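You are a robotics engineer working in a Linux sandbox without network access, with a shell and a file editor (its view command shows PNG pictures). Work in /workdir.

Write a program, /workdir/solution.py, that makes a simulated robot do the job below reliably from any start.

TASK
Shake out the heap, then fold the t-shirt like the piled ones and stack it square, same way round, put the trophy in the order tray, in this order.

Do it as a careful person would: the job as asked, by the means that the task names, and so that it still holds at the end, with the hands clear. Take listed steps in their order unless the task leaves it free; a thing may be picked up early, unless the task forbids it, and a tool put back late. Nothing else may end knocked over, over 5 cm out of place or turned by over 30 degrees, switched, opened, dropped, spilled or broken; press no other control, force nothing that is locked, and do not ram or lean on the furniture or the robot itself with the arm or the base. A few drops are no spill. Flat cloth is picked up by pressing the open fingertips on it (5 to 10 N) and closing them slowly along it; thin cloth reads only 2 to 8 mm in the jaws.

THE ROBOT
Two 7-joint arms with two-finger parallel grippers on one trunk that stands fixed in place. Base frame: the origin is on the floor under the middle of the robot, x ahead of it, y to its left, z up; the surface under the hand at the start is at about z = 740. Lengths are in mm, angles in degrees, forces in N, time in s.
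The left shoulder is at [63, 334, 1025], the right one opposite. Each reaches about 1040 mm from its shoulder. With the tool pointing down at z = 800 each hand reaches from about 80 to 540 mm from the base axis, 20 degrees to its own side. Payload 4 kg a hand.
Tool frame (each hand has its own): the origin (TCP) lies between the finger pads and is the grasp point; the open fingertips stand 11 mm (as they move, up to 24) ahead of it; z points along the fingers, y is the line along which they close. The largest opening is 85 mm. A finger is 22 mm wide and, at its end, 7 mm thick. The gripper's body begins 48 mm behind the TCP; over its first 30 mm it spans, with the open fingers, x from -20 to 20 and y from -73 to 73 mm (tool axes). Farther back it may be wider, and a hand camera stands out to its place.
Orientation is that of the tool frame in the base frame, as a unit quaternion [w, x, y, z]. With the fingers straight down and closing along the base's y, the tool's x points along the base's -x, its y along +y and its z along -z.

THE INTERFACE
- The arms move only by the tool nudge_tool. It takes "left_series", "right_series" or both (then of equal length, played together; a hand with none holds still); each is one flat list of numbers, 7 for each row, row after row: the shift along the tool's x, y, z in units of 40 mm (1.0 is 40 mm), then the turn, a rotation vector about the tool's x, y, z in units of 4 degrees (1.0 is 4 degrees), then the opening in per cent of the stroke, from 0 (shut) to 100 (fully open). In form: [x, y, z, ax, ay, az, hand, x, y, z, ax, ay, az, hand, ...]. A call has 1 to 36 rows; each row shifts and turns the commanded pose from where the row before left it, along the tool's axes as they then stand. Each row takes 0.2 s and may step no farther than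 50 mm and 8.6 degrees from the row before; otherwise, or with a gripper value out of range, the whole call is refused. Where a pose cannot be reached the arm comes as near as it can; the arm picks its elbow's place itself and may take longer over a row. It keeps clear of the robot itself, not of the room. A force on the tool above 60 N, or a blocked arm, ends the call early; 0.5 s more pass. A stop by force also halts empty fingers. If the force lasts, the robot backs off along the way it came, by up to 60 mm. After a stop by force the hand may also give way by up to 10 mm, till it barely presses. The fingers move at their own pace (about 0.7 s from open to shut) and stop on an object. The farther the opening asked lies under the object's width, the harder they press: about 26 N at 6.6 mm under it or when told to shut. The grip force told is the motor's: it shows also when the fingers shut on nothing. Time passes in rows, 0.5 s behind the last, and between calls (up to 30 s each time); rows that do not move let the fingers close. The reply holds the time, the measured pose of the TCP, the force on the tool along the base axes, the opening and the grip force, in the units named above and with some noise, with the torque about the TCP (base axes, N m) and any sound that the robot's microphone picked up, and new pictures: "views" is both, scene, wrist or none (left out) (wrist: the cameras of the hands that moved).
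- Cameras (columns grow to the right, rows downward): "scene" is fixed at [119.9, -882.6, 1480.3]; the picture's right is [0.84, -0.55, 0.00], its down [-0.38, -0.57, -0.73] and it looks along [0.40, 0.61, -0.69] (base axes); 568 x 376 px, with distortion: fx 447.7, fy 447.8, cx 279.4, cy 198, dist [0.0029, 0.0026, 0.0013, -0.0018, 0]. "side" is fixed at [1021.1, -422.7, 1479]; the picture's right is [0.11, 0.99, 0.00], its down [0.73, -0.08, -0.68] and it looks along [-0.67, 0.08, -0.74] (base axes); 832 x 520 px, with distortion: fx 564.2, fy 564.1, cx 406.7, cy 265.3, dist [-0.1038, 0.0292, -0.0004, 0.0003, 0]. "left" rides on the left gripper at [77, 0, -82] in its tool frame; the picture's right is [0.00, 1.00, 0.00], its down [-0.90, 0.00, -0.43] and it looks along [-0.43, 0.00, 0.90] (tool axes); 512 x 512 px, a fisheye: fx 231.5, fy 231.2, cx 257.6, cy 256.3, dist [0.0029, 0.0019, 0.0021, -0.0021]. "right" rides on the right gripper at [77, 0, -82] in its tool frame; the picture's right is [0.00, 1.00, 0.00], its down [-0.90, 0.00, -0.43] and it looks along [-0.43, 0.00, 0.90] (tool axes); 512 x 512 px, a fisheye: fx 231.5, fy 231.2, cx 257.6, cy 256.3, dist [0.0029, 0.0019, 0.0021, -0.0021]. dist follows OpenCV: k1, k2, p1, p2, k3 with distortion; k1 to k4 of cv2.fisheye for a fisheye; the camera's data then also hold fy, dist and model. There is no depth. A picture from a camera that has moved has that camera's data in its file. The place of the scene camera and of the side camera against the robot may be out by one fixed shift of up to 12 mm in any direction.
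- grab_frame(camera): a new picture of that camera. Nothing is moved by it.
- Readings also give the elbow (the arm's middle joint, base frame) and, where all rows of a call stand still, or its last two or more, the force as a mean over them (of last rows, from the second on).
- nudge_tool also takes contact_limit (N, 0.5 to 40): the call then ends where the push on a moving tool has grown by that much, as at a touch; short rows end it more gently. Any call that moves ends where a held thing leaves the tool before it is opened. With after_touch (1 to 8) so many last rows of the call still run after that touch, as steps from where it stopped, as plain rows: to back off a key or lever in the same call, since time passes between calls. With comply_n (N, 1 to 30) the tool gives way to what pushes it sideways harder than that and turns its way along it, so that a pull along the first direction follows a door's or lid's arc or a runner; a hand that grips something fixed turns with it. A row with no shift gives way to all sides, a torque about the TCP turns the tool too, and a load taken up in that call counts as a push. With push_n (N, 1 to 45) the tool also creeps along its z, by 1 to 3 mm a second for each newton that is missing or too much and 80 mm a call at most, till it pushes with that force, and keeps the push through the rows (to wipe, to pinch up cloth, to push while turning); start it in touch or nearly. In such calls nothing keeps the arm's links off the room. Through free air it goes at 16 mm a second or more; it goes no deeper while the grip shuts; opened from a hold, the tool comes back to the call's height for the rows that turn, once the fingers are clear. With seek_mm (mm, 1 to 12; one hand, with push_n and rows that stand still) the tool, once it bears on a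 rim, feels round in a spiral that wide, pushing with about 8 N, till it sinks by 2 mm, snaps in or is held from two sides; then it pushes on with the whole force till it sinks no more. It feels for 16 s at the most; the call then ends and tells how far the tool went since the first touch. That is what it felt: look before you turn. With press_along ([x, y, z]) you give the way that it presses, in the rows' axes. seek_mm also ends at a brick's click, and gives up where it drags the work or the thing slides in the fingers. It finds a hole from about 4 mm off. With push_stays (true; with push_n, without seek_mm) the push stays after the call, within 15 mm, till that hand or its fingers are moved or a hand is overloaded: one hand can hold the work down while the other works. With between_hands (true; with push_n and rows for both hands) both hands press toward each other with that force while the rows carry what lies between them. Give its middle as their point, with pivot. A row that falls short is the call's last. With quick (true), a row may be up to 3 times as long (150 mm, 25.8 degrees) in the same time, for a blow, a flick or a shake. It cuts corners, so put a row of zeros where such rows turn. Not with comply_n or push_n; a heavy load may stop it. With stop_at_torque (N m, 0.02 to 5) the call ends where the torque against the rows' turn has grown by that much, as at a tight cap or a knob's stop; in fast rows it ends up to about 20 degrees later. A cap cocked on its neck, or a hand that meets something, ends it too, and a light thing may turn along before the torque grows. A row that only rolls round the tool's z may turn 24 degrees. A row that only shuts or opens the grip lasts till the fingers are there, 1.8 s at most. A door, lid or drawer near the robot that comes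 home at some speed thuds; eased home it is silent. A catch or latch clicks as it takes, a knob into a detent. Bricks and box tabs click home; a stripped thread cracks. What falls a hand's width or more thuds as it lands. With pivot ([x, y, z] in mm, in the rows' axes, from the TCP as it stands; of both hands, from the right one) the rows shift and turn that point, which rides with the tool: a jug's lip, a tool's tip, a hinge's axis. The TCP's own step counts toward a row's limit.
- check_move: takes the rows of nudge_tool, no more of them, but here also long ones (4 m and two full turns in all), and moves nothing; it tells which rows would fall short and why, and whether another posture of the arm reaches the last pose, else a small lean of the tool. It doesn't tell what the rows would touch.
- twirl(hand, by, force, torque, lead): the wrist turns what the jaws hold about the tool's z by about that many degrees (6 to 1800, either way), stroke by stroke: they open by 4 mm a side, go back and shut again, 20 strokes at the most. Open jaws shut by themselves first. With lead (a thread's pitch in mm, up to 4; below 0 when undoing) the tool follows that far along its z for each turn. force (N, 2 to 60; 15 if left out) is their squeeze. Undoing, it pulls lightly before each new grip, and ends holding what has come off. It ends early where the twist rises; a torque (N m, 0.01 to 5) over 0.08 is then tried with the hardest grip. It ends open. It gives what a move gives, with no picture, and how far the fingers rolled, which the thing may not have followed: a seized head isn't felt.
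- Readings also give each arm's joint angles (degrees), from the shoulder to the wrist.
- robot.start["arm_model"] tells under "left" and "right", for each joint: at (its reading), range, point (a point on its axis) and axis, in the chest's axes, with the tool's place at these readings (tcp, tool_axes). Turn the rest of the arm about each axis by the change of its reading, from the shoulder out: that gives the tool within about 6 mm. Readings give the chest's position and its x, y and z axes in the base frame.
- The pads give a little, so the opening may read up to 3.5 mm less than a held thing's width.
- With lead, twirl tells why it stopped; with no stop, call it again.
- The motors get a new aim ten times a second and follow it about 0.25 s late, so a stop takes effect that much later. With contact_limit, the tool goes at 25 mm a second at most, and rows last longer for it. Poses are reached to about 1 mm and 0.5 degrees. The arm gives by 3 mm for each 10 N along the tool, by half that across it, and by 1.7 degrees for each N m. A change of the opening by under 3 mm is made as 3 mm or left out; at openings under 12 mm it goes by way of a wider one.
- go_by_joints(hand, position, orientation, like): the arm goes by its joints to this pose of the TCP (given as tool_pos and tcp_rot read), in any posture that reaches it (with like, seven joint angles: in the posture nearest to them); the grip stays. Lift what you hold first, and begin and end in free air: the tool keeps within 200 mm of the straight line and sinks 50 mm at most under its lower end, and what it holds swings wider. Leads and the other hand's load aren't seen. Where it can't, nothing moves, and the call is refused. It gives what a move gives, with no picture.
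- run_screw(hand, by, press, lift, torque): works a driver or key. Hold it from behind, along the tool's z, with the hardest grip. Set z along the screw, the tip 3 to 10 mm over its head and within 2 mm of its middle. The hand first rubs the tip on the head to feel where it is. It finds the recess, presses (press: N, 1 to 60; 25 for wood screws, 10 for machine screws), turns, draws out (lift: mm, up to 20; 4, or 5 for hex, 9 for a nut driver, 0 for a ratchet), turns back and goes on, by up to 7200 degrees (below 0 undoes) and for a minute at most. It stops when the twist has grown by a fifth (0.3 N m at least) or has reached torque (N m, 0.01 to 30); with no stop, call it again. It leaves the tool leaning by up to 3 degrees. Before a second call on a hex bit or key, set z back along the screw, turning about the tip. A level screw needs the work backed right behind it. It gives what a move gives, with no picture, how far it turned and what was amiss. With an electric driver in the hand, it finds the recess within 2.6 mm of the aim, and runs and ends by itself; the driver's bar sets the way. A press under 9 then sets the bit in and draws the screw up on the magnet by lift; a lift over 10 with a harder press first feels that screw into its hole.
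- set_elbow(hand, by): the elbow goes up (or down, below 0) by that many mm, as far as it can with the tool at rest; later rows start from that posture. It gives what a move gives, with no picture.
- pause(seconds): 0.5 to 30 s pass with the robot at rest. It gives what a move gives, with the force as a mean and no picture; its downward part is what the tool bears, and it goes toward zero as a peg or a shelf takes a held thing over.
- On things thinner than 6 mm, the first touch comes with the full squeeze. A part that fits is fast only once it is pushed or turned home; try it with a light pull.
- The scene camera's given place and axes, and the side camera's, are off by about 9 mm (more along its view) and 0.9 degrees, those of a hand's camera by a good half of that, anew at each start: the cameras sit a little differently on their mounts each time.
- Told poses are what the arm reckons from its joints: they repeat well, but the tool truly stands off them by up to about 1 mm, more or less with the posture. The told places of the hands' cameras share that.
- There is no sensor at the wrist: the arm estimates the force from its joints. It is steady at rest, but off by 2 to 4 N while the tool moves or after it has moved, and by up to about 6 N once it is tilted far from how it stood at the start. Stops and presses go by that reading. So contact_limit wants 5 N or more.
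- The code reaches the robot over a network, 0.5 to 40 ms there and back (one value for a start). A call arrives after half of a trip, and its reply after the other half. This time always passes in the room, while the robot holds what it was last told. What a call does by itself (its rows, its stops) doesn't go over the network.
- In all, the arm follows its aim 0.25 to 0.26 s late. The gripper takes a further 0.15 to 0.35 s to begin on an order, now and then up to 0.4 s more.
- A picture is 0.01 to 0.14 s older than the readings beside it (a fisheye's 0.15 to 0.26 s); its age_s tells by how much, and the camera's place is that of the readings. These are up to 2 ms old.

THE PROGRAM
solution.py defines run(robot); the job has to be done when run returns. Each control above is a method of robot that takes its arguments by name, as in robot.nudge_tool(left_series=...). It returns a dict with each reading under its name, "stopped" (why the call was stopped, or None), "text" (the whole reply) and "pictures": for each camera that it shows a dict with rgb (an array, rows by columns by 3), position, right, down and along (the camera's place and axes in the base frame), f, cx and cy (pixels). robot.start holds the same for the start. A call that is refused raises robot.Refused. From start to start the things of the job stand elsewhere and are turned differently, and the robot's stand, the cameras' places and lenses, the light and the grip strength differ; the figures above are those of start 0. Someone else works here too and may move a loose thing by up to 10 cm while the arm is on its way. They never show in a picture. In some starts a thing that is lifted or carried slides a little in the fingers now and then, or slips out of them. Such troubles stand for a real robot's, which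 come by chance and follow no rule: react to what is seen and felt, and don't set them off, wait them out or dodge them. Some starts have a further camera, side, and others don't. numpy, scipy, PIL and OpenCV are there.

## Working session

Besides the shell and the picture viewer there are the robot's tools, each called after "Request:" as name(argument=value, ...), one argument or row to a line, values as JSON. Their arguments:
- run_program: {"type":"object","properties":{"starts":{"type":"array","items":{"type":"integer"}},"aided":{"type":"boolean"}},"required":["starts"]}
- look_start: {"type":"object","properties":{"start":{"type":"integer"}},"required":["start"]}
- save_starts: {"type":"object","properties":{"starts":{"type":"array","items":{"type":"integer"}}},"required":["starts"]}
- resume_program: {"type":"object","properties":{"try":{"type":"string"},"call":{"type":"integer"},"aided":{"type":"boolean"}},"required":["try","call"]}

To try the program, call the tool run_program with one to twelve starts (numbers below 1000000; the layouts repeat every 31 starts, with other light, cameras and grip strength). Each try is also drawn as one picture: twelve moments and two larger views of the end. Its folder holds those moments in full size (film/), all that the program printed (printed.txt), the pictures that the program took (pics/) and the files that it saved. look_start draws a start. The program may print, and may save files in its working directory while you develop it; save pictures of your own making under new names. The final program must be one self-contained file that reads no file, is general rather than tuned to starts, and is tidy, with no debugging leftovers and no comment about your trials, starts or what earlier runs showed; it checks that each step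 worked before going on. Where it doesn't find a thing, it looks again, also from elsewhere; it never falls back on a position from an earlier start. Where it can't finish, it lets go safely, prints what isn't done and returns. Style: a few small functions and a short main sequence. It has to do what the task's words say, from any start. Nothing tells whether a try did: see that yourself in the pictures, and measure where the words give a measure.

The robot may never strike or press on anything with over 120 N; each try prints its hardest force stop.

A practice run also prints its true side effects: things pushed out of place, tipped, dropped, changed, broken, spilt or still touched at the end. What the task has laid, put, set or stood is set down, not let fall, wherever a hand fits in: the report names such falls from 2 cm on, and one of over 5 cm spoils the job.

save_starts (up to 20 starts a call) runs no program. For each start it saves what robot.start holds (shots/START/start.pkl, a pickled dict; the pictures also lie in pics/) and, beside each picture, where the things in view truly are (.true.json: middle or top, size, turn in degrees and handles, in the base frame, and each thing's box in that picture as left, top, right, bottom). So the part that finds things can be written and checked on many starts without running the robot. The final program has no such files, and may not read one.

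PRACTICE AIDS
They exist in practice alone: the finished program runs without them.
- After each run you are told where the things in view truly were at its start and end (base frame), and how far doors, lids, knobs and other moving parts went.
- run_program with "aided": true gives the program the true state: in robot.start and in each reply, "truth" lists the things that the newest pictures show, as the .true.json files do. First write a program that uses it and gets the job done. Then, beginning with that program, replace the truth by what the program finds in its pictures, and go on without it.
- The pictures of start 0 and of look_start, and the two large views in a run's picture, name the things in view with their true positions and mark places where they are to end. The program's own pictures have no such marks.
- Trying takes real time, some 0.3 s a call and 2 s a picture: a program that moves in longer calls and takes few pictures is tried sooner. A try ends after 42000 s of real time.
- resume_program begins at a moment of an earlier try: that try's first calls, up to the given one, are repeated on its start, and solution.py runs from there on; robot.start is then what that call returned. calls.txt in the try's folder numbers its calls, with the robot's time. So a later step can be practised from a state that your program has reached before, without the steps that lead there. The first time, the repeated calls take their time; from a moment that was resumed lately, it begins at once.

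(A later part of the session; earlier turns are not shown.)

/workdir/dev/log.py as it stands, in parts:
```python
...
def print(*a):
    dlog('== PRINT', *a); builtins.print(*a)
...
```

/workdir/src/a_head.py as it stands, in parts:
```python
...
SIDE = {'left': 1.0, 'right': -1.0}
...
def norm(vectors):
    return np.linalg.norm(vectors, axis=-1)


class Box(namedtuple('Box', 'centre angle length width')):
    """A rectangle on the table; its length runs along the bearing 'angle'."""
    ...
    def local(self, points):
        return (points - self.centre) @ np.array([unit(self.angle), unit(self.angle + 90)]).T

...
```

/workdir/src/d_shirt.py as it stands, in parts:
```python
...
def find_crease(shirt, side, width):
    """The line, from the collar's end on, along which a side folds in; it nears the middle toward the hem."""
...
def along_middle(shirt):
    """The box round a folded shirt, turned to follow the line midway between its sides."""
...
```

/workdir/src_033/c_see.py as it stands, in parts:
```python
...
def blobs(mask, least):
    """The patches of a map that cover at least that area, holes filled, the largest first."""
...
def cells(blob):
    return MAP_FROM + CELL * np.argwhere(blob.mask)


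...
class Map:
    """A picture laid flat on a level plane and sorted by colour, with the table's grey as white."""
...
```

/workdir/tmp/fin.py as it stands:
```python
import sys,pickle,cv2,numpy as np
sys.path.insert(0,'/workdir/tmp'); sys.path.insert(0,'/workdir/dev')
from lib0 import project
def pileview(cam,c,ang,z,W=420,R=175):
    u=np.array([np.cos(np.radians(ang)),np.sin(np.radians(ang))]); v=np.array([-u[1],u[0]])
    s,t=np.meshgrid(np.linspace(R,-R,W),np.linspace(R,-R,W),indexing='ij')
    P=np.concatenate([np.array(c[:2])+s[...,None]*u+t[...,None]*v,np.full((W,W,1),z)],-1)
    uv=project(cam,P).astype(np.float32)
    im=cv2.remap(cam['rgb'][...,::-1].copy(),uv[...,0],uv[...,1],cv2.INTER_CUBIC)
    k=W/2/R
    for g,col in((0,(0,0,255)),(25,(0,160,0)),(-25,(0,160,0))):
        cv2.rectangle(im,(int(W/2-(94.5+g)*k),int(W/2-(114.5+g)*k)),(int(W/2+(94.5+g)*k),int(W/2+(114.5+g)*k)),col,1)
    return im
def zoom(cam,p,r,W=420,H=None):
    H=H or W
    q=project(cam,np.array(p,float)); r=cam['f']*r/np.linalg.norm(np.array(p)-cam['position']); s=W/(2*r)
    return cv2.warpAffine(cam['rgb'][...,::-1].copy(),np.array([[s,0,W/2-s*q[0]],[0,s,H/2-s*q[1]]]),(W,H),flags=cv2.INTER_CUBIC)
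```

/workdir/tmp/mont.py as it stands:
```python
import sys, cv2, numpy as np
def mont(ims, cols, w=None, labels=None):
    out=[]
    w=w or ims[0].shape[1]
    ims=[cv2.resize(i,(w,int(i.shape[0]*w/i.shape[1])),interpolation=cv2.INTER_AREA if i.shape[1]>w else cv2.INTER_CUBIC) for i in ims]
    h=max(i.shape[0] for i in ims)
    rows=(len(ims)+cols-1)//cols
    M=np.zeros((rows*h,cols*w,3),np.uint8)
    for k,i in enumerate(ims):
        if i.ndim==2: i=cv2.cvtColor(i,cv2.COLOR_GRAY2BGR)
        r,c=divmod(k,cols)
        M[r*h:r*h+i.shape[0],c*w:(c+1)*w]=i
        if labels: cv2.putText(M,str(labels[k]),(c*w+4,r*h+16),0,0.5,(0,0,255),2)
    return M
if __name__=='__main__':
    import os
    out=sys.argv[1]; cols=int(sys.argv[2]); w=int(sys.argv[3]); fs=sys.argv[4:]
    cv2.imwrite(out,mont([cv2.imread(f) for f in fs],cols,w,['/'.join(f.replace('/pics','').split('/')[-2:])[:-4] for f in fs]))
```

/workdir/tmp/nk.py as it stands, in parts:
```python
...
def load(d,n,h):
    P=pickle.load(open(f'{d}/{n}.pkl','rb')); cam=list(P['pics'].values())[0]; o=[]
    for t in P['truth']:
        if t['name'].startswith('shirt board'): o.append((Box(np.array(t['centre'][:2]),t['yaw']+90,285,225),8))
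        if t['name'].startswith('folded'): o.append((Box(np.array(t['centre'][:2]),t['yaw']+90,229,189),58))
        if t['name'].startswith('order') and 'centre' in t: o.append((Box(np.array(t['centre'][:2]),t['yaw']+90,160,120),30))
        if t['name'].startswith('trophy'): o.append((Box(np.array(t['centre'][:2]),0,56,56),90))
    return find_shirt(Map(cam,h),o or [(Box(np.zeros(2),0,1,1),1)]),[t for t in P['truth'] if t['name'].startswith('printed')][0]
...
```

View /workdir/tmp/a.jpg

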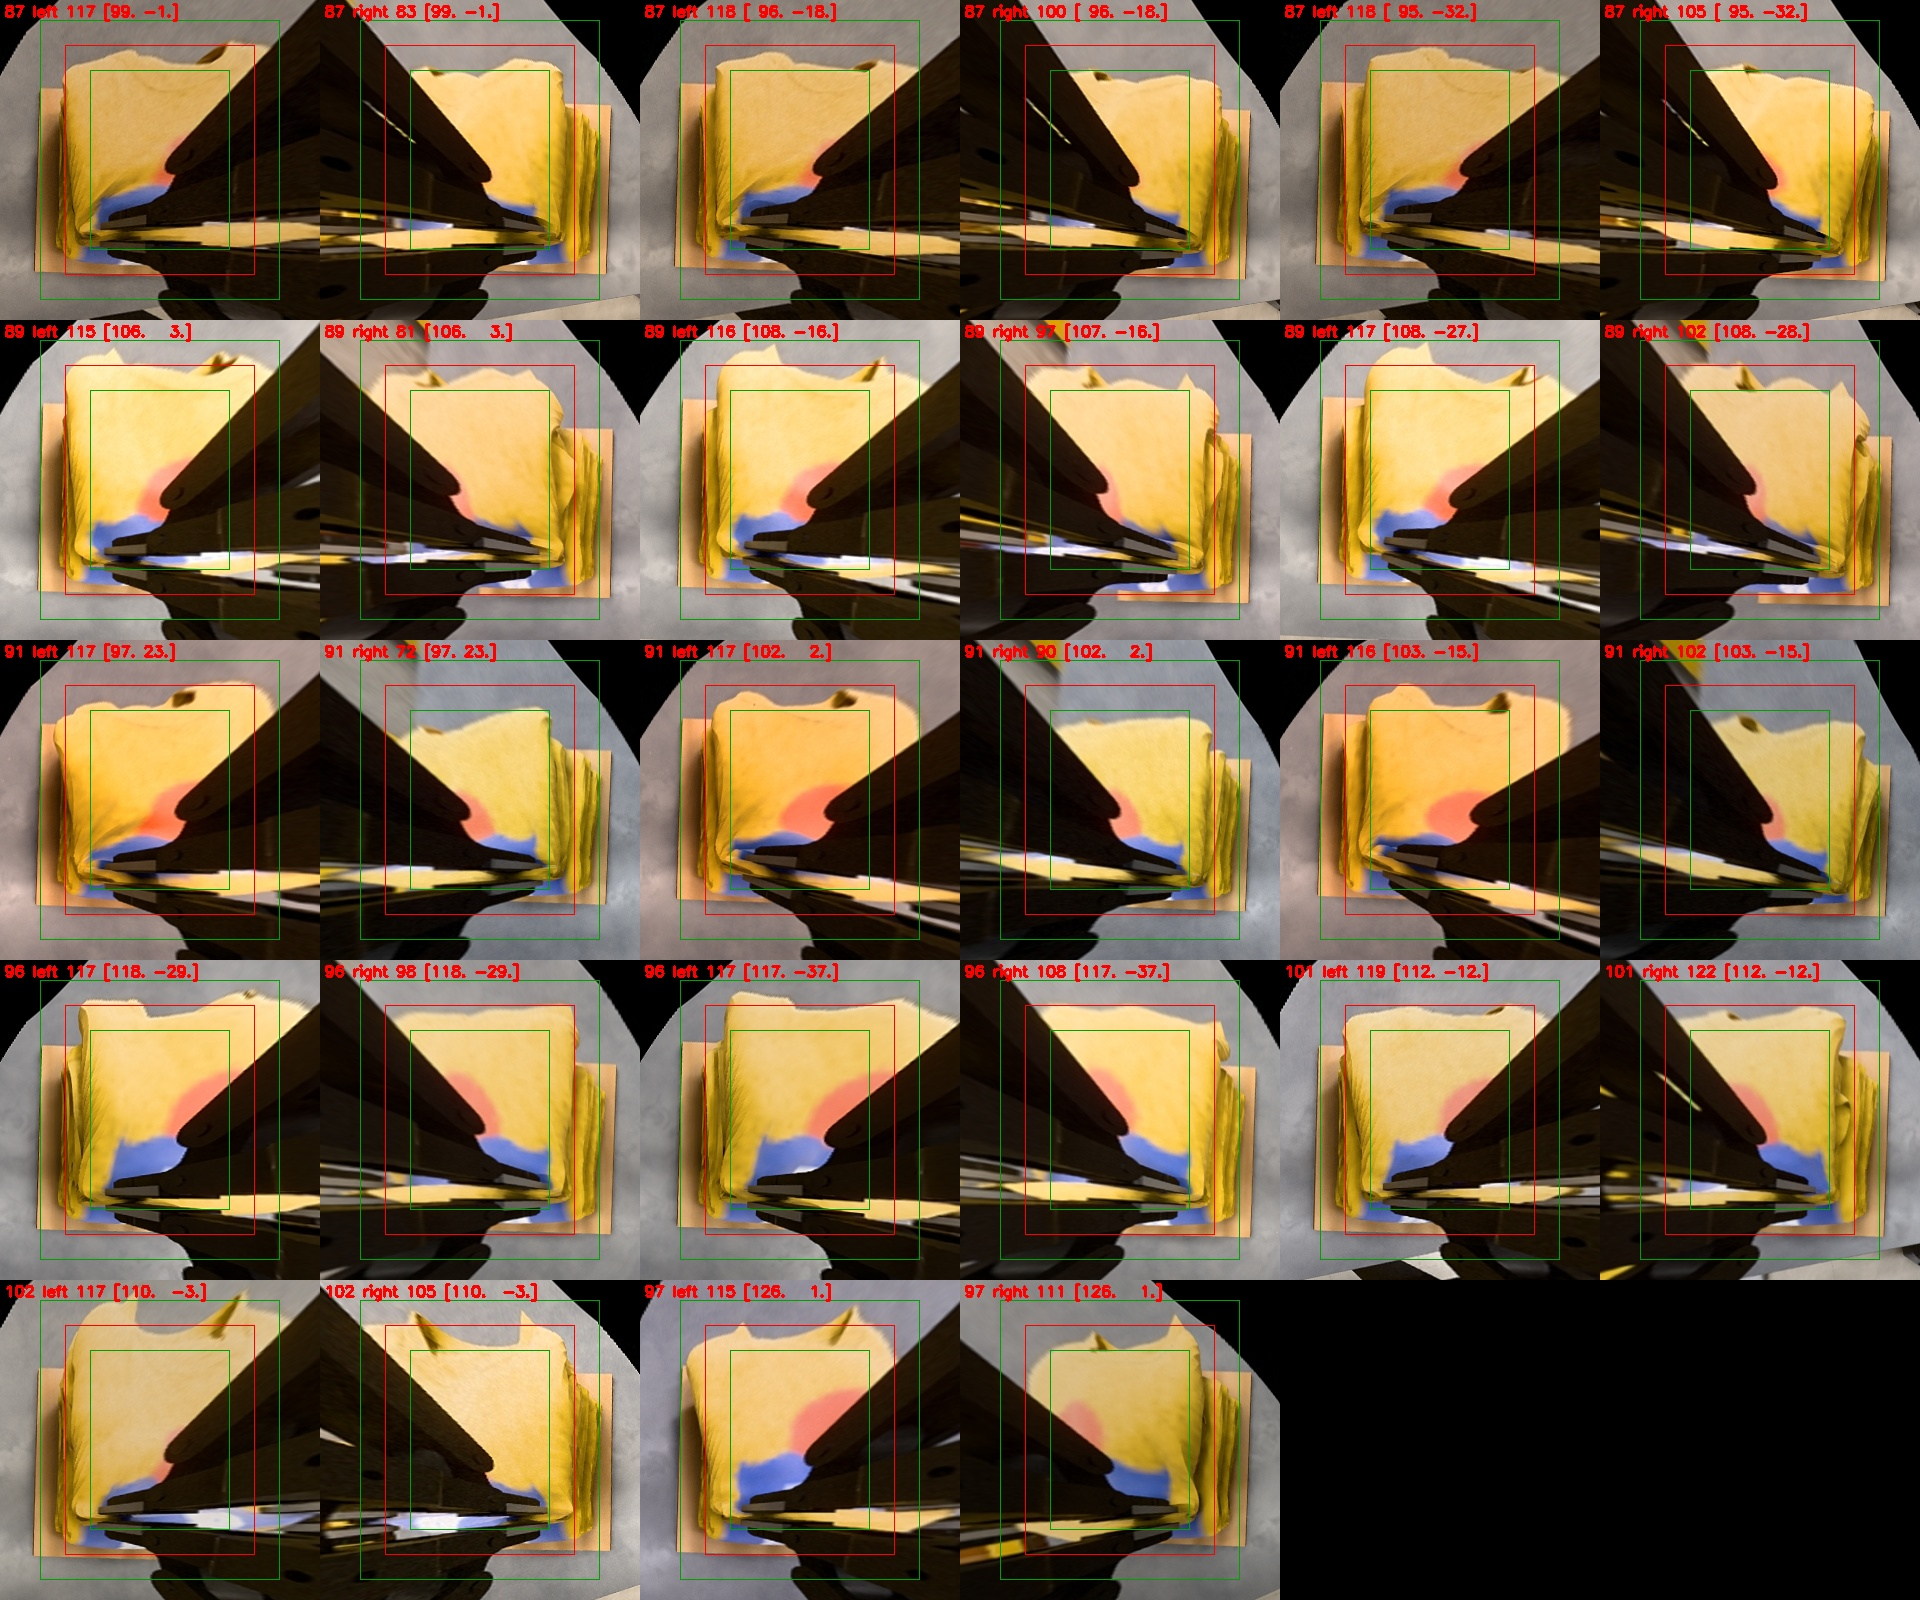

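```bash
cd /workdir && cat > tmp/sh2.py <<'E'
import sys,pickle,re,glob,cv2,numpy as np
exec(''.join(open(f'/workdir/src/{f}.py').read() for f in ('a_head','b_arms','c_see','d_shirt','e_steps')))
num=lambda s:[float(x) for x in re.findall(r'-?\d+\.?\d*',s)]
for d in sorted(glob.glob(f'/workdir/runs/{sys.argv[1]}_start*')):
    stage=''
    for l in open(d+'/log.txt'):
        if l.startswith('<p'): pic=l[1:].split()[0]
        if l.startswith('    find_pile') and stage=='stack': pile=num(l.split('{')[0])
        if l.startswith('== '): stage=l.split()[1]
        if l.startswith('    shoulder'):
            P=pickle.load(open(f'{d}/{pic}.pkl','rb')); h=list(P['pics'])[0]
            t=[t for t in P['truth'] if t['name'].startswith('printed')]
            B=Box(np.array(pile[:2]),pile[2],0,0)
            view=Map(P['pics'][h],66.); along,out=B.local(view.xy[view.warm]).T*[[1],[SIDE[h]]]
            r=[]
            for a in (74,78,82,86,90):
                rim=out[(along>a)&(along<130)&(out>40)&(out<160)]
                r.append(int(np.percentile(rim,99)) if len(rim)>50 else -1)
            print(d[-3:],h,r,B.local(np.array(t[0]['neck'][:2])).round() if t else '',end='\n' if h=='right' else ' | ')
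E
python3 tmp/sh2.py 037; grep -A12 '== fold_across' runs/037_start90/log.txt | cut -c1-260 | head -30; grep -A8 '== draw_off' runs/037_start{87,88,89,114}/log.txt | cut -c1-200
```

```text
101 left [97, 96, 96, 96, 94] [112. -12.] | 101 right [84, 84, 84, 84, 84] [112. -12.]
102 left [92, 91, 90, 89, 87] [110.  -3.] | 102 right [88, 86, 85, 84, 83] [110.  -3.]
114 left [120, 119, 118, 116, 114] [120. -34.] | 114 right [92, 92, 92, 92, 91] [120. -34.]
114 left [115, 112, 111, 111, 111] [121. -57.] | 114 right [111, 111, 110, 110, 110] [121. -57.]
t87 left [96, 95, 94, 92, 88] [99. -1.] | t87 right [82, 82, 81, 79, -1] [99. -1.]
t87 left [112, 84, 84, 84, 83] [ 96. -18.] | t87 right [90, -1, -1, -1, -1] [ 96. -18.]
t87 left [115, 76, 73, 72, 71] [ 95. -32.] | t87 right [-1, -1, -1, -1, -1] [ 95. -32.]
t88 left [102, 99, 95, 91, 88] [109.  24.] | t88 right [74, 73, 72, 71, 69] [109.  24.]
t88 left [107, 104, 102, 99, 97] [113.  13.] | t88 right [84, 83, 81, 80, -1] [113.  13.]
t88 left [114, 94, 93, 92, 91] [117.  -2.] | t88 right [91, 89, 87, 85, 81] [116.  -1.]
t88 left [85, 85, 84, 84, 83] [92.  3.] | t88 right [83, 81, 78, 67, -1] [92.  3.]
t88 left [90, 74, 72, 71, 71] [ 97. -13.] | t88 right [94, 93, 91, 84, -1] [ 97. -13.]
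t88 left [114, 70, 68, 64, 60] [ 96. -22.] | t88 right [100, 96, 78, -1, -1] [ 96. -22.]
t89 left [108, 94, 94, 94, 94] [106.   3.] | t89 right [78, 75, 73, 69, 66] [106.   3.]
t89 left [115, 111, 82, 82, 82] [108. -16.] | t89 right [92, 90, 87, 78, -1] [107. -16.]
t89 left [115, 114, 108, 74, 74] [108. -27.] | t89 right [94, 89, 87, 86, -1] [108. -28.]
t91 left [113, 96, 89, 84, 81] [97. 23.] | t91 right [71, 71, -1, -1, -1] [97. 23.]
t91 left [116, 114, 85, 84, 82] [102.   2.] | t91 right [85, -1, -1, -1, -1] [102.   2.]
t91 left [116, 116, 114, 111, 70] [103. -15.] | t91 right [-1, -1, -1, -1, -1] [103. -15.]
t96 left [82, 80, 80, 80, 80] [118. -29.] | t96 right [97, 97, 96, 95, 94] [118. -29.]
t96 left [113, 76, 75, 75, 75] [117. -37.] | t96 right [105, 104, 103, 101, 101] [117. -37.]
t97 left [111, 110, 108, 107, 103] [126.   1.] | t97 right [79, 79, 78, 77, 77] [126.   1.]
t98 left [112, 98, 97, 95, 93] [104.   2.] | t98 right [80, 80, 80, 80, 80] [104.   2.]
t98 left [116, 114, 89, 89, 88] [105. -17.] | t98 right [101, 99, 98, 97, 97] [105. -17.]
t99 left [112, 88, 87, 85, 84] [102.  18.] | t99 right [75, 74, 73, 71, -1] [102.  19.]
t99 left [115, 114, 107, 73, 72] [110.  -2.] | t99 right [89, 88, 87, 85, 82] [110.  -2.]
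t99 left [116, 115, 113, 106, 60] [111. -16.] | t99 right [99, 98, 96, 87, -1] [111. -16.]
== fold_across
<p27 right t=320.5 real=2997>
    find_shirt [ 553. -149.] area 67024.0 print 0.0 box [ 557. -150.] 2.2 431x175 {'centre': [541, -152, 749], 'top_z': 790, 'own_corners': [[754, -140, 771], [761, -145, 763], [426, -212, 750], [423, -177, 770]], 'neck': [345, -167, 742]}
[pinch 7r] t=338.8 real=3030  | l [752,-89,15] F[0,2,0] w39.1 J[24,74,-10,31,-2,58,-117] | r [757,-193,13] F[1,2,-2] w38.8 J[6,71,-1,35,-11,73,-90]
[pinch 5r] t=345.2 real=3232  | l [757,-95,7] F[-2,4,7] w1.1 J[24,76,-10,27,-3,59,-117] | r [760,-190,6] F[-1,1,9] w4.6 J[6,72,-1,35,-12,73,-90]
[fold_across 19r] t=350.3 real=3358  | l [399,-103,32] F[0,0,0] w0.0 J[41,44,-9,94,-4,33,-137] | r [402,-208,32] F[2,-1,-2] w4.6 J[2,32,-8,124,-19,24,-79]
!! fold_across Trouble('a hand was empty')
== put_down
[grip 1r] t=351.4 real=3381  | l [399,-103,32] F[0,1,-1] w33.8 J[41,44,-9,94,-4,33,-137] | r [402,-208,32] F[1,-1,-2] w34.6 J[2,32,-8,124,-19,24,-79]
[withdraw 6r] t=353.3 real=3410  | l [398,7,180] F[0,2,-1] w85.1 J[28,23,-12,100,-7,50,-127] | r [406,-318,180] F[1,3,-1] w85.1 J[-9,13,0,114,-15,56,-69]
== PRINT Trying again: a hand was empty
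<p28 right t=364.6 real=3421>
    find_shirt [ 466. -155.] area 36400.0 print 0.0 box [ 465. -158.] -1.5 221x186 {'centre': [482, -162, 758], 'top_z': 803, 'own_corners': [[562, -196, 773], [372, -146, 748], [444, -210, 750], [441, -174, 763]], 'neck': [364, -164, 742]}
runs/037_start87/log.txt:== draw_off_pile
runs/037_start87/log.txt-[pinch 6r] t=476.4 real=4950  | l [398,270,78] F[1,-1,0] w51.2 J[-7,26,-22,122,16,36,-27] | r [400,-470,330] F[-2,-1,-1] w85.3 J[-69,15,-60,88,13,84,9]
runs/037_start87/log.txt-[pinch 5r] t=482.7 real=5294  | l [399,270,56] F[1,-2,7] w4.4 J[-5,28,-20,123,18,31,-28] | r [400,-470,330] F[-1,0,-1] w85.3 J[-69,15,-60,88,13,84,9]
runs/037_start87/log.txt-[draw_off_pile 9r] t=485.1 real=5367  | l [401,270,447] F[0,1,-1] w3.9 J[-12,7,-25,70,3,104,-13] | r [400,-470,330] F[-2,-1,0] w85.3 J[-69,15,-60,88,13,84,9]
runs/037_start87/log.txt-== put_down
runs/037_start87/log.txt-[grip 1r] t=486.4 real=5415  | l [401,270,447] F[0,1,-1] w3.9 J[-11,7,-26,70,3,104,-13] | r [400,-470,330] F[-2,-1,0] w42.4 J[-69,15,-60,88,13,84,9]
runs/037_start87/log.txt-[put_down 1r] t=487.6 real=5444  | l [400,270,447] F[0,1,-1] w3.9 J[-11,7,-26,70,3,104,-13] | r [400,-470,330] F[-2,-1,-1] w85.3 J[-69,15,-60,88,13,84,8]
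runs/037_start87/log.txt-[put_down 26r] t=493.4 real=5587  | l [380,-109,13] F[2,0,1] w3.9 J[41,51,-22,85,24,49,-71] | r [400,-470,330] F[-1,0,1] w85.3 J[-69,15,-60,88,13,84,8]
runs/037_start87/log.txt-[grip 1r] t=494.7 real=5620  | l [380,-109,12] F[1,-1,0] w33.5 J[41,51,-22,85,24,49,-71] | r [400,-470,330] F[-1,0,1] w85.3 J[-69,15,-60,88,13,84,8]
--
runs/037_start88/log.txt:== draw_off_pile
runs/037_start88/log.txt-[pinch 6r] t=487.5 real=5019  | l [399,257,77] F[0,-1,2] w51.1 J[-5,26,-22,121,17,36,-30] | r [400,-470,330] F[1,-2,1] w85.3 J[-68,15,-58,88,12,84,9]
runs/037_start88/log.txt-[pinch 5r] t=493.8 real=5289  | l [399,256,54] F[-1,0,7] w2.2 J[-3,29,-20,122,19,32,-32] | r [400,-470,330] F[1,-2,1] w85.3 J[-68,15,-58,88,12,84,9]
runs/037_start88/log.txt-[draw_off_pile 9r] t=496.2 real=5352  | l [398,258,448] F[0,0,1] w2.2 J[-10,7,-26,70,3,104,-15] | r [400,-470,330] F[0,-2,2] w85.3 J[-68,15,-58,88,12,84,9]
runs/037_start88/log.txt-== put_down
runs/037_start88/log.txt-[grip 1r] t=497.6 real=5377  | l [399,258,448] F[0,0,1] w2.2 J[-10,7,-26,70,3,104,-15] | r [400,-470,330] F[0,-2,1] w43.2 J[-68,15,-58,88,12,84,9]
runs/037_start88/log.txt-[put_down 1r] t=498.8 real=5406  | l [399,258,448] F[0,0,1] w2.2 J[-10,7,-26,70,3,104,-15] | r [400,-470,330] F[1,-2,1] w85.3 J[-68,15,-58,88,12,84,9]
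runs/037_start88/log.txt-[put_down 25r] t=504.5 real=5506  | l [383,-102,13] F[1,-1,0] w2.2 J[40,51,-22,86,24,48,-71] | r [400,-470,330] F[2,-1,1] w85.3 J[-68,15,-58,88,12,84,9]
runs/037_start88/log.txt-[grip 1r] t=505.6 real=5523  | l [383,-103,12] F[1,-2,0] w33.8 J[40,51,-22,86,24,48,-71] | r [400,-470,330] F[2,-1,1] w85.3 J[-68,15,-58,88,12,84,9]
--
runs/037_start89/log.txt:== draw_off_pile
runs/037_start89/log.txt-[pinch 6r] t=478.5 real=5161  | l [423,352,78] F[-2,1,2] w51.6 J[-22,28,-25,118,19,38,-15] | r [400,-470,330] F[0,0,0] w85.2 J[-65,13,-54,88,10,84,11]
runs/037_start89/log.txt-[pinch 5r] t=482.4 real=5302  | l [424,352,54] F[0,2,7] w0.0 J[-20,31,-23,119,21,34,-17] | r [400,-470,330] F[0,0,0] w85.2 J[-65,13,-54,88,10,84,11]
runs/037_start89/log.txt-!! draw_off_pile Missed('a pinch caught no cloth')
runs/037_start89/log.txt-== put_down
runs/037_start89/log.txt-[grip 1r] t=484.6 real=5381  | l [424,352,56] F[1,2,3] w34.3 J[-20,31,-23,119,21,34,-17] | r [400,-470,330] F[0,0,0] w85.2 J[-65,13,-54,88,10,84,11]
runs/037_start89/log.txt-[withdraw 6r] t=486.3 real=5419  | l [422,427,176] F[-2,1,0] w85.2 J[-37,18,-28,108,10,55,5] | r [400,-470,330] F[0,0,0] w85.2 J[-65,13,-54,88,10,84,11]
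runs/037_start89/log.txt-== PRINT Not done: fold and stack the t-shirt; put the trophy in the order tray (a pinch caught no cloth)
runs/037_start89/log.txt-END OK
--
runs/037_start114/log.txt:== draw_off_pile
runs/037_start114/log.txt-[pinch 6r] t=457.8 real=4146  | l [390,158,78] F[-2,1,2] w50.8 J[10,29,-24,117,18,38,-46] | r [400,-470,330] F[0,-1,0] w85.1 J[-68,15,-59,88,12,84,9]
runs/037_start114/log.txt-[pinch 5r] t=460.1 real=4224  | l [391,158,72] F[-1,2,2] w0.0 J[10,29,-23,117,19,37,-46] | r [400,-470,330] F[0,-1,0] w85.1 J[-68,15,-59,88,12,84,9]
runs/037_start114/log.txt-!! draw_off_pile Missed('a pinch caught no cloth')
runs/037_start114/log.txt-== put_down
runs/037_start114/log.txt-[grip 1r] t=461.4 real=4277  | l [391,158,72] F[-1,2,2] w34.0 J[10,29,-23,117,19,37,-46] | r [400,-470,330] F[0,-1,0] w85.1 J[-68,15,-59,88,12,84,9]
runs/037_start114/log.txt-[withdraw 5r] t=463.7 real=4302  | l [390,232,180] F[-1,1,0] w85.1 J[-6,14,-27,113,8,55,-25] | r [400,-470,330] F[0,-2,1] w85.1 J[-68,15,-59,88,12,84,9]
runs/037_start114/log.txt-== PRINT Not done: fold and stack the t-shirt; put the trophy in the order tray (a pinch caught no cloth)
runs/037_start114/log.txt-END OK
```

```bash
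cd /workdir && python3 tmp/g.py 037 4 450 fsR,fsL,fold_across,stack 114:0 87:1 90:0 96:0
```

```text
(no output)
```

View /workdir/tmp/a.jpg

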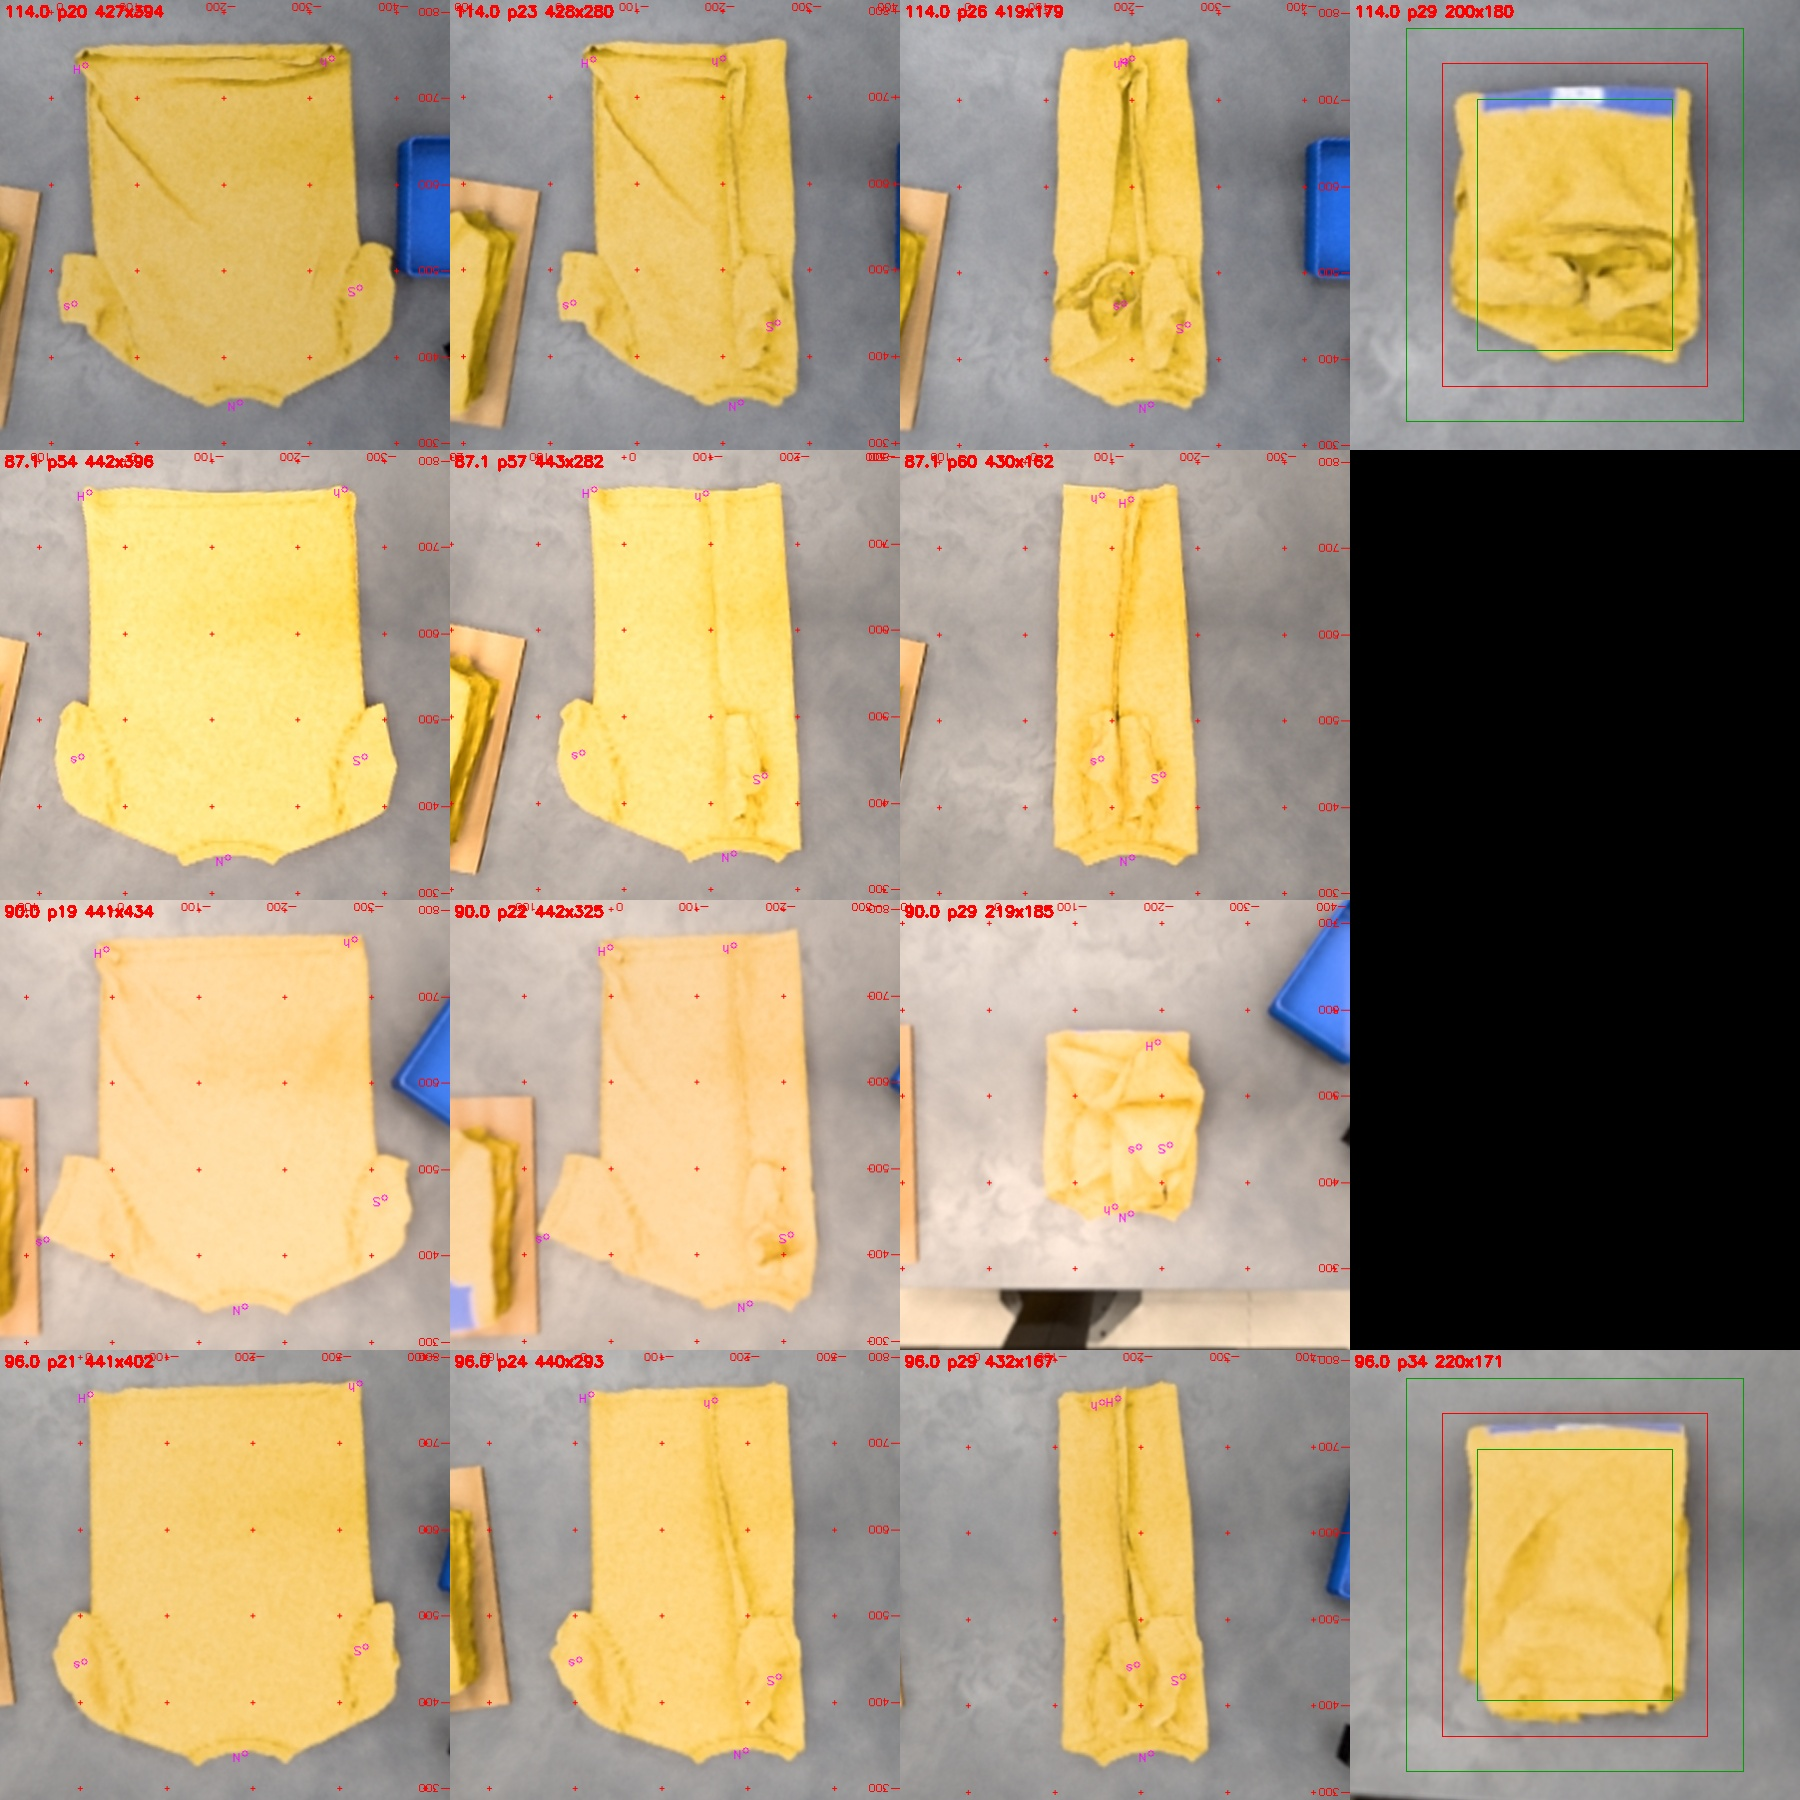

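```bash
cd /workdir && cat > tmp/nk2.py <<'E'
import sys,pickle,re,glob,cv2,numpy as np
exec(''.join(open(f'/workdir/src/{f}.py').read() for f in ('a_head','b_arms','c_see','d_shirt','e_steps')))
num=lambda s:[float(x) for x in re.findall(r'-?\d+\.?\d*',s)]
np.set_printoptions(precision=0,suppress=True,linewidth=200)
for d in sorted(sum((glob.glob(f'/workdir/runs/{r}_start*') for r in sys.argv[1:]),[])):
    stage=''; out=[]; firstlay=True; pend=None
    def flush():
        global pend
        if pend: out.append(pend); pend=None
    for l in open(d+'/log.txt'):
        if l.startswith('<p'): pic=l[1:].split()[0]
        if l.startswith('    find_pile') and stage=='stack': pile=num(l.split('{')[0])
        if l.startswith('== ') :
            flush(); stage=l.split()[1]
            if stage=='fold_side':
                side=int(l.split()[2]); W=float(l.split()[3]); out.append('\n   R' if side<0 else '| L')
            if stage=='stack': firstlay=True
        if l.startswith('    beyond'): flush(); out.append(l.split()[1])
        if l.startswith('    find_shirt') and stage in('fold_across','stack','fold_side'):
            P=pickle.load(open(f'{d}/{pic}.pkl','rb')); cam=list(P['pics'].values())[0]
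            t=[t for t in P['truth'] if t['name'].startswith('printed')]
            if not t: continue
            v=Map(cam,6. if stage=='fold_side' else 16.); c=np.array(num(l)[:2])
            b=min(blobs(v.coloured,16000),key=lambda b:norm(b.centre-c)); nk=np.array(t[0]['neck'][:2])
            if norm(b.centre-c)>6: pend='(merged)'; continue
            if stage=='fold_side':
                cr=find_crease(b,side,W); pend=f'(c{-side*cr.local(nk)[1]:.0f})'; continue
            box=along_middle(b); al,ac=box.local(cells(b)).T
            sh=ac[(al<-box.length/2+75)]; hm=ac[al>box.length/2-40]; md=ac[abs(al)<15]
            fe=[al[abs(ac-p)<9].max() for p in (55,-55)]
            pend=f'| {stage[:6]} a{box.angle:.1f} {box.length:.0f}x{box.width:.0f} sh[{sh.max():.0f},{sh.min():.0f}] mid {np.ptp(md):.0f} end {np.ptp(hm):.0f} sk{fe[0]-fe[1]:.0f} nk{box.local(nk)[1]:.0f}'
        if (l.startswith('    shoulder') or (stage=='check_stack' and l.startswith('<p'))) and firstlay:
            firstlay=False; flush()
            P=pickle.load(open(f'{d}/{pic}.pkl','rb'))
            t=[t for t in P['truth'] if t['name'].startswith('printed')]
            if t: out.append(f"=> {Box(np.array(pile[:2]),pile[2],0,0).local(np.array(t[0]['neck'][:2]))} pile a{pile[2]:.0f} y{pile[1]:.0f}")
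    flush(); print(d[-12:],*out)
E
python3 tmp/nk2.py 036 037
```

```text
/036_start44 
   R (c92) 2 3 | L (c92) 10 7 4 -1 | fold_a a0.0 426x178 sh[89,-85] mid 164 end 144 sk2 nk0 | stack a-0.4 212x178 sh[89,-85] mid 178 end 172 sk1 nk0 | stack a-1.6 214x181 sh[89,-85] mid 181 end 166 sk1 nk-1 | stack a-1.6 215x180 sh[89,-85] mid 180 end 166 sk3 nk-1 | stack a-1.2 214x181 sh[89,-85] mid 181 end 164 sk-2 nk0
/036_start45 
   R (c91) 12 5 2 -2 | L (c96) | L (c95) 16 2 2 -2 | fold_a a-0.5 434x180 sh[90,-88] mid 156 end 138 sk-1 nk2 | stack a-1.6 222x177 sh[89,-87] mid 174 end 163 sk-3 nk0 => [106.   1.] pile a30 y319
/036_start48 
   R (c94) 3 4 | L (c91) 10 5 3 -1 | fold_a a1.6 435x177 sh[89,-89] mid 160 end 138 sk3 nk3 | stack a1.4 226x177 sh[89,-88] mid 174 end 166 sk-1 nk3 => [104. -21.] pile a15 y313
/036_start49 
   R (merged) 13 10 0 -1 | L (merged) | L (merged) 12 7 3 -2 | fold_a a0.5 437x183 sh[91,-91] mid 166 end 138 sk1 nk-0 | stack a-1.5 221x186 sh[91,-93] mid 185 end 181 sk-3 nk-1 => [112.   0.] pile a15 y243
/036_start57 
   R (c93) -4 -2 | L (c91) 15 5 5 -1 | fold_a a3.1 440x193 sh[97,-95] mid 163 end 138 sk6 nk13 | stack a2.3 222x194 sh[96,-92] mid 193 end 173 sk-7 nk14 | stack a2.5 216x194 sh[97,-94] mid 193 end 169 sk-1 nk14 | stack a3.4 216x193 sh[97,-95] mid 192 end 168 sk-2 nk12 | stack a3.3 220x193 sh[97,-95] mid 192 end 168 sk5 nk13
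/036_start59 
   R (c94) 14 10 1 -1 | L (c89) | L (c89) 22 10 3 2 | fold_a a2.1 446x183 sh[90,-86] mid 176 end 150 sk4 nk6 | stack a2.7 221x187 sh[90,-88] mid 186 end 182 sk-3 nk7 => [110.   5.] pile a3 y204
/036_start79 
   R (c93) 6 9 2 -1 | L (c93) 17 6 2 0 | fold_a a-1.0 440x193 sh[97,-95] mid 170 end 144 sk-2 nk4 | stack a-3.8 222x192 sh[96,-96] mid 185 end 176 sk-4 nk3 => [110.  40.] pile a15 y312
/036_start80 
   R (c91) 11 7 2 -1 | L (c92) 15 9 7 -3 0 -3 | fold_a a4.3 433x196 sh[98,-89] mid 164 end 144 sk1 nk10 | fold_a a4.6 426x194 sh[97,-88] mid 169 end 148 sk3 nk10 | fold_a a4.6 420x194 sh[97,-88] mid 169 end 145 sk1 nk9 | stack a2.0 216x194 sh[97,-88] mid 192 end 172 sk-2 nk9 => [119.  22.] pile a16 y237
/036_start81 
   R (c97) 17 9 3 -3 | L (c87) 7 13 1 -3 | fold_a a3.3 437x183 sh[89,-88] mid 168 end 141 sk5 nk9 | stack a3.5 220x186 sh[91,-87] mid 186 end 172 sk-1 nk9 | stack a5.1 214x188 sh[91,-92] mid 187 end 169 sk-7 nk8 => [115.  45.] pile a22 y314
/036_start82 
   R (c95) 11 6 1 -2 | L (c90) 14 2 2 -4 | fold_a a4.1 444x195 sh[96,-93] mid 167 end 138 sk7 nk17 | stack a1.9 224x198 sh[96,-88] mid 193 end 176 sk-4 nk11 => [98. 15.] pile a-3 y254
/036_start83 
   R (merged)
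/036_start84 
   R (c94) 11 9 3 -1 | L (c90) 17 6 4 -5 | fold_a a0.2 432x188 sh[94,-92] mid 172 end 142 sk4 nk9 | stack a-1.8 229x187 sh[94,-93] mid 185 end 177 sk-1 nk6 => [120.   2.] pile a18 y269
037_start101 
   R (c90) -5 4 | L (c93) 9 -1 -5 -1 | fold_a a4.5 433x175 sh[88,-84] mid 158 end 144 sk0 nk-14 | stack a0.8 214x173 sh[87,-82] mid 172 end 164 sk-2 nk-14 => [112. -12.] pile a-12 y202
037_start102 
   R (c90) 4 -0 | L (c85) 17 9 4 -3 | fold_a a3.5 437x176 sh[87,-87] mid 169 end 141 sk4 nk7 | stack a3.5 215x182 sh[89,-89] mid 182 end 179 sk-2 nk6 => [110.  -3.] pile a-18 y303
037_start114 
   R (merged) -5 3 | L (c109) 4 -4 | fold_a a0.8 418x178 sh[89,-89] mid 168 end 144 sk-11 nk-23 | stack a-1.0 200x180 sh[90,-90] mid 178 end 171 sk-4 nk-24 => [120. -34.] pile a-7 y149
/037_start87 
   R (c92) 1 2 | L (c94) 6 1 2 -3 | fold_a a0.4 427x178 sh[89,-89] mid 160 end 138 sk-1 nk-5 | stack a-1.2 212x179 sh[89,-89] mid 178 end 166 sk-6 nk-4 => [99. -1.] pile a-10 y258 
   R (c92) -5 -2 | L (c92) -3 4 | fold_a a0.9 430x163 sh[81,-81] mid 150 end 132 sk-0 nk-5
/037_start88 
   R (c95) 3 3 | L (c90) 9 7 3 -3 | fold_a a4.9 444x201 sh[101,-93] mid 167 end 135 sk10 nk11 | stack a2.4 214x200 sh[100,-94] mid 199 end 174 sk-4 nk9 => [109.  24.] pile a14 y273 
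   R (c97) -3 2 | L (c93) -1 -1 | fold_a a2.2 432x174 sh[87,-87] mid 162 end 138 sk-0 nk-3 | stack a3.2 214x173 sh[87,-87] mid 169 end 167 sk3 nk-4 => [92.  3.] pile a14 y273
/037_start89 
   R (c94) -5 3 | L (c90) -3 -0 | fold_a a3.9 434x185 sh[93,-87] mid 159 end 131 sk7 nk0 | stack a2.0 214x183 sh[91,-86] mid 179 end 168 sk-6 nk0 => [106.   3.] pile a3 y355
/037_start90 
   R (merged) -2 -1 | L (merged) 7 1 -1 -1 | fold_a a2.5 432x175 sh[88,-85] mid 162 end 142 sk1 nk-9
/037_start91 
   R (c91) 8 -0 2 -1 | L (c93) -0 3 | fold_a a-0.4 427x170 sh[85,-85] mid 160 end 142 sk1 nk-5 | stack a-0.9 207x172 sh[86,-86] mid 168 end 166 sk-4 nk-4 => [97. 23.] pile a2 y301
/037_start96 
   R (c88) -5 1 | L (c95) 7 6 -5 -4 | fold_a a2.9 431x167 sh[84,-84] mid 151 end 137 sk-7 nk-16 | stack a1.7 218x165 sh[83,-83] mid 163 end 160 sk-12 nk-15 
   R (c87) -5 1 | L (c95) 13 7 -5 -4 | fold_a a2.1 429x181 sh[91,-91] mid 157 end 143 sk2 nk-18 | stack a0.8 217x181 sh[90,-90] mid 174 end 170 sk-1 nk-17 => [118. -29.] pile a9 y206
/037_start97 
   R (c95) -5 0 | L (c105) 8 3 0 -5 | fold_a a0.6 433x196 sh[98,-98] mid 162 end 130 sk11 nk-7 | stack a-1.1 222x192 sh[96,-96] mid 186 end 172 sk-6 nk-8 => [126.   1.] pile a-25 y310
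/037_start98 
   R (c91) 4 -5 | L (c92) | L (c93) 7 -2 -3 -1 | fold_a a1.6 439x180 sh[90,-89] mid 166 end 139 sk3 nk-3 | stack a2.3 222x181 sh[90,-89] mid 181 end 173 sk0 nk-1 => [104.   2.] pile a-12 y285
/037_start99 
   R (c96) -5 -2 | L (c91) 2 -1 | fold_a a4.7 438x178 sh[89,-89] mid 161 end 134 sk7 nk2 | stack a4.2 215x179 sh[89,-89] mid 176 end 167 sk-10 nk3 => [102.  18.] pile a11 y152
```

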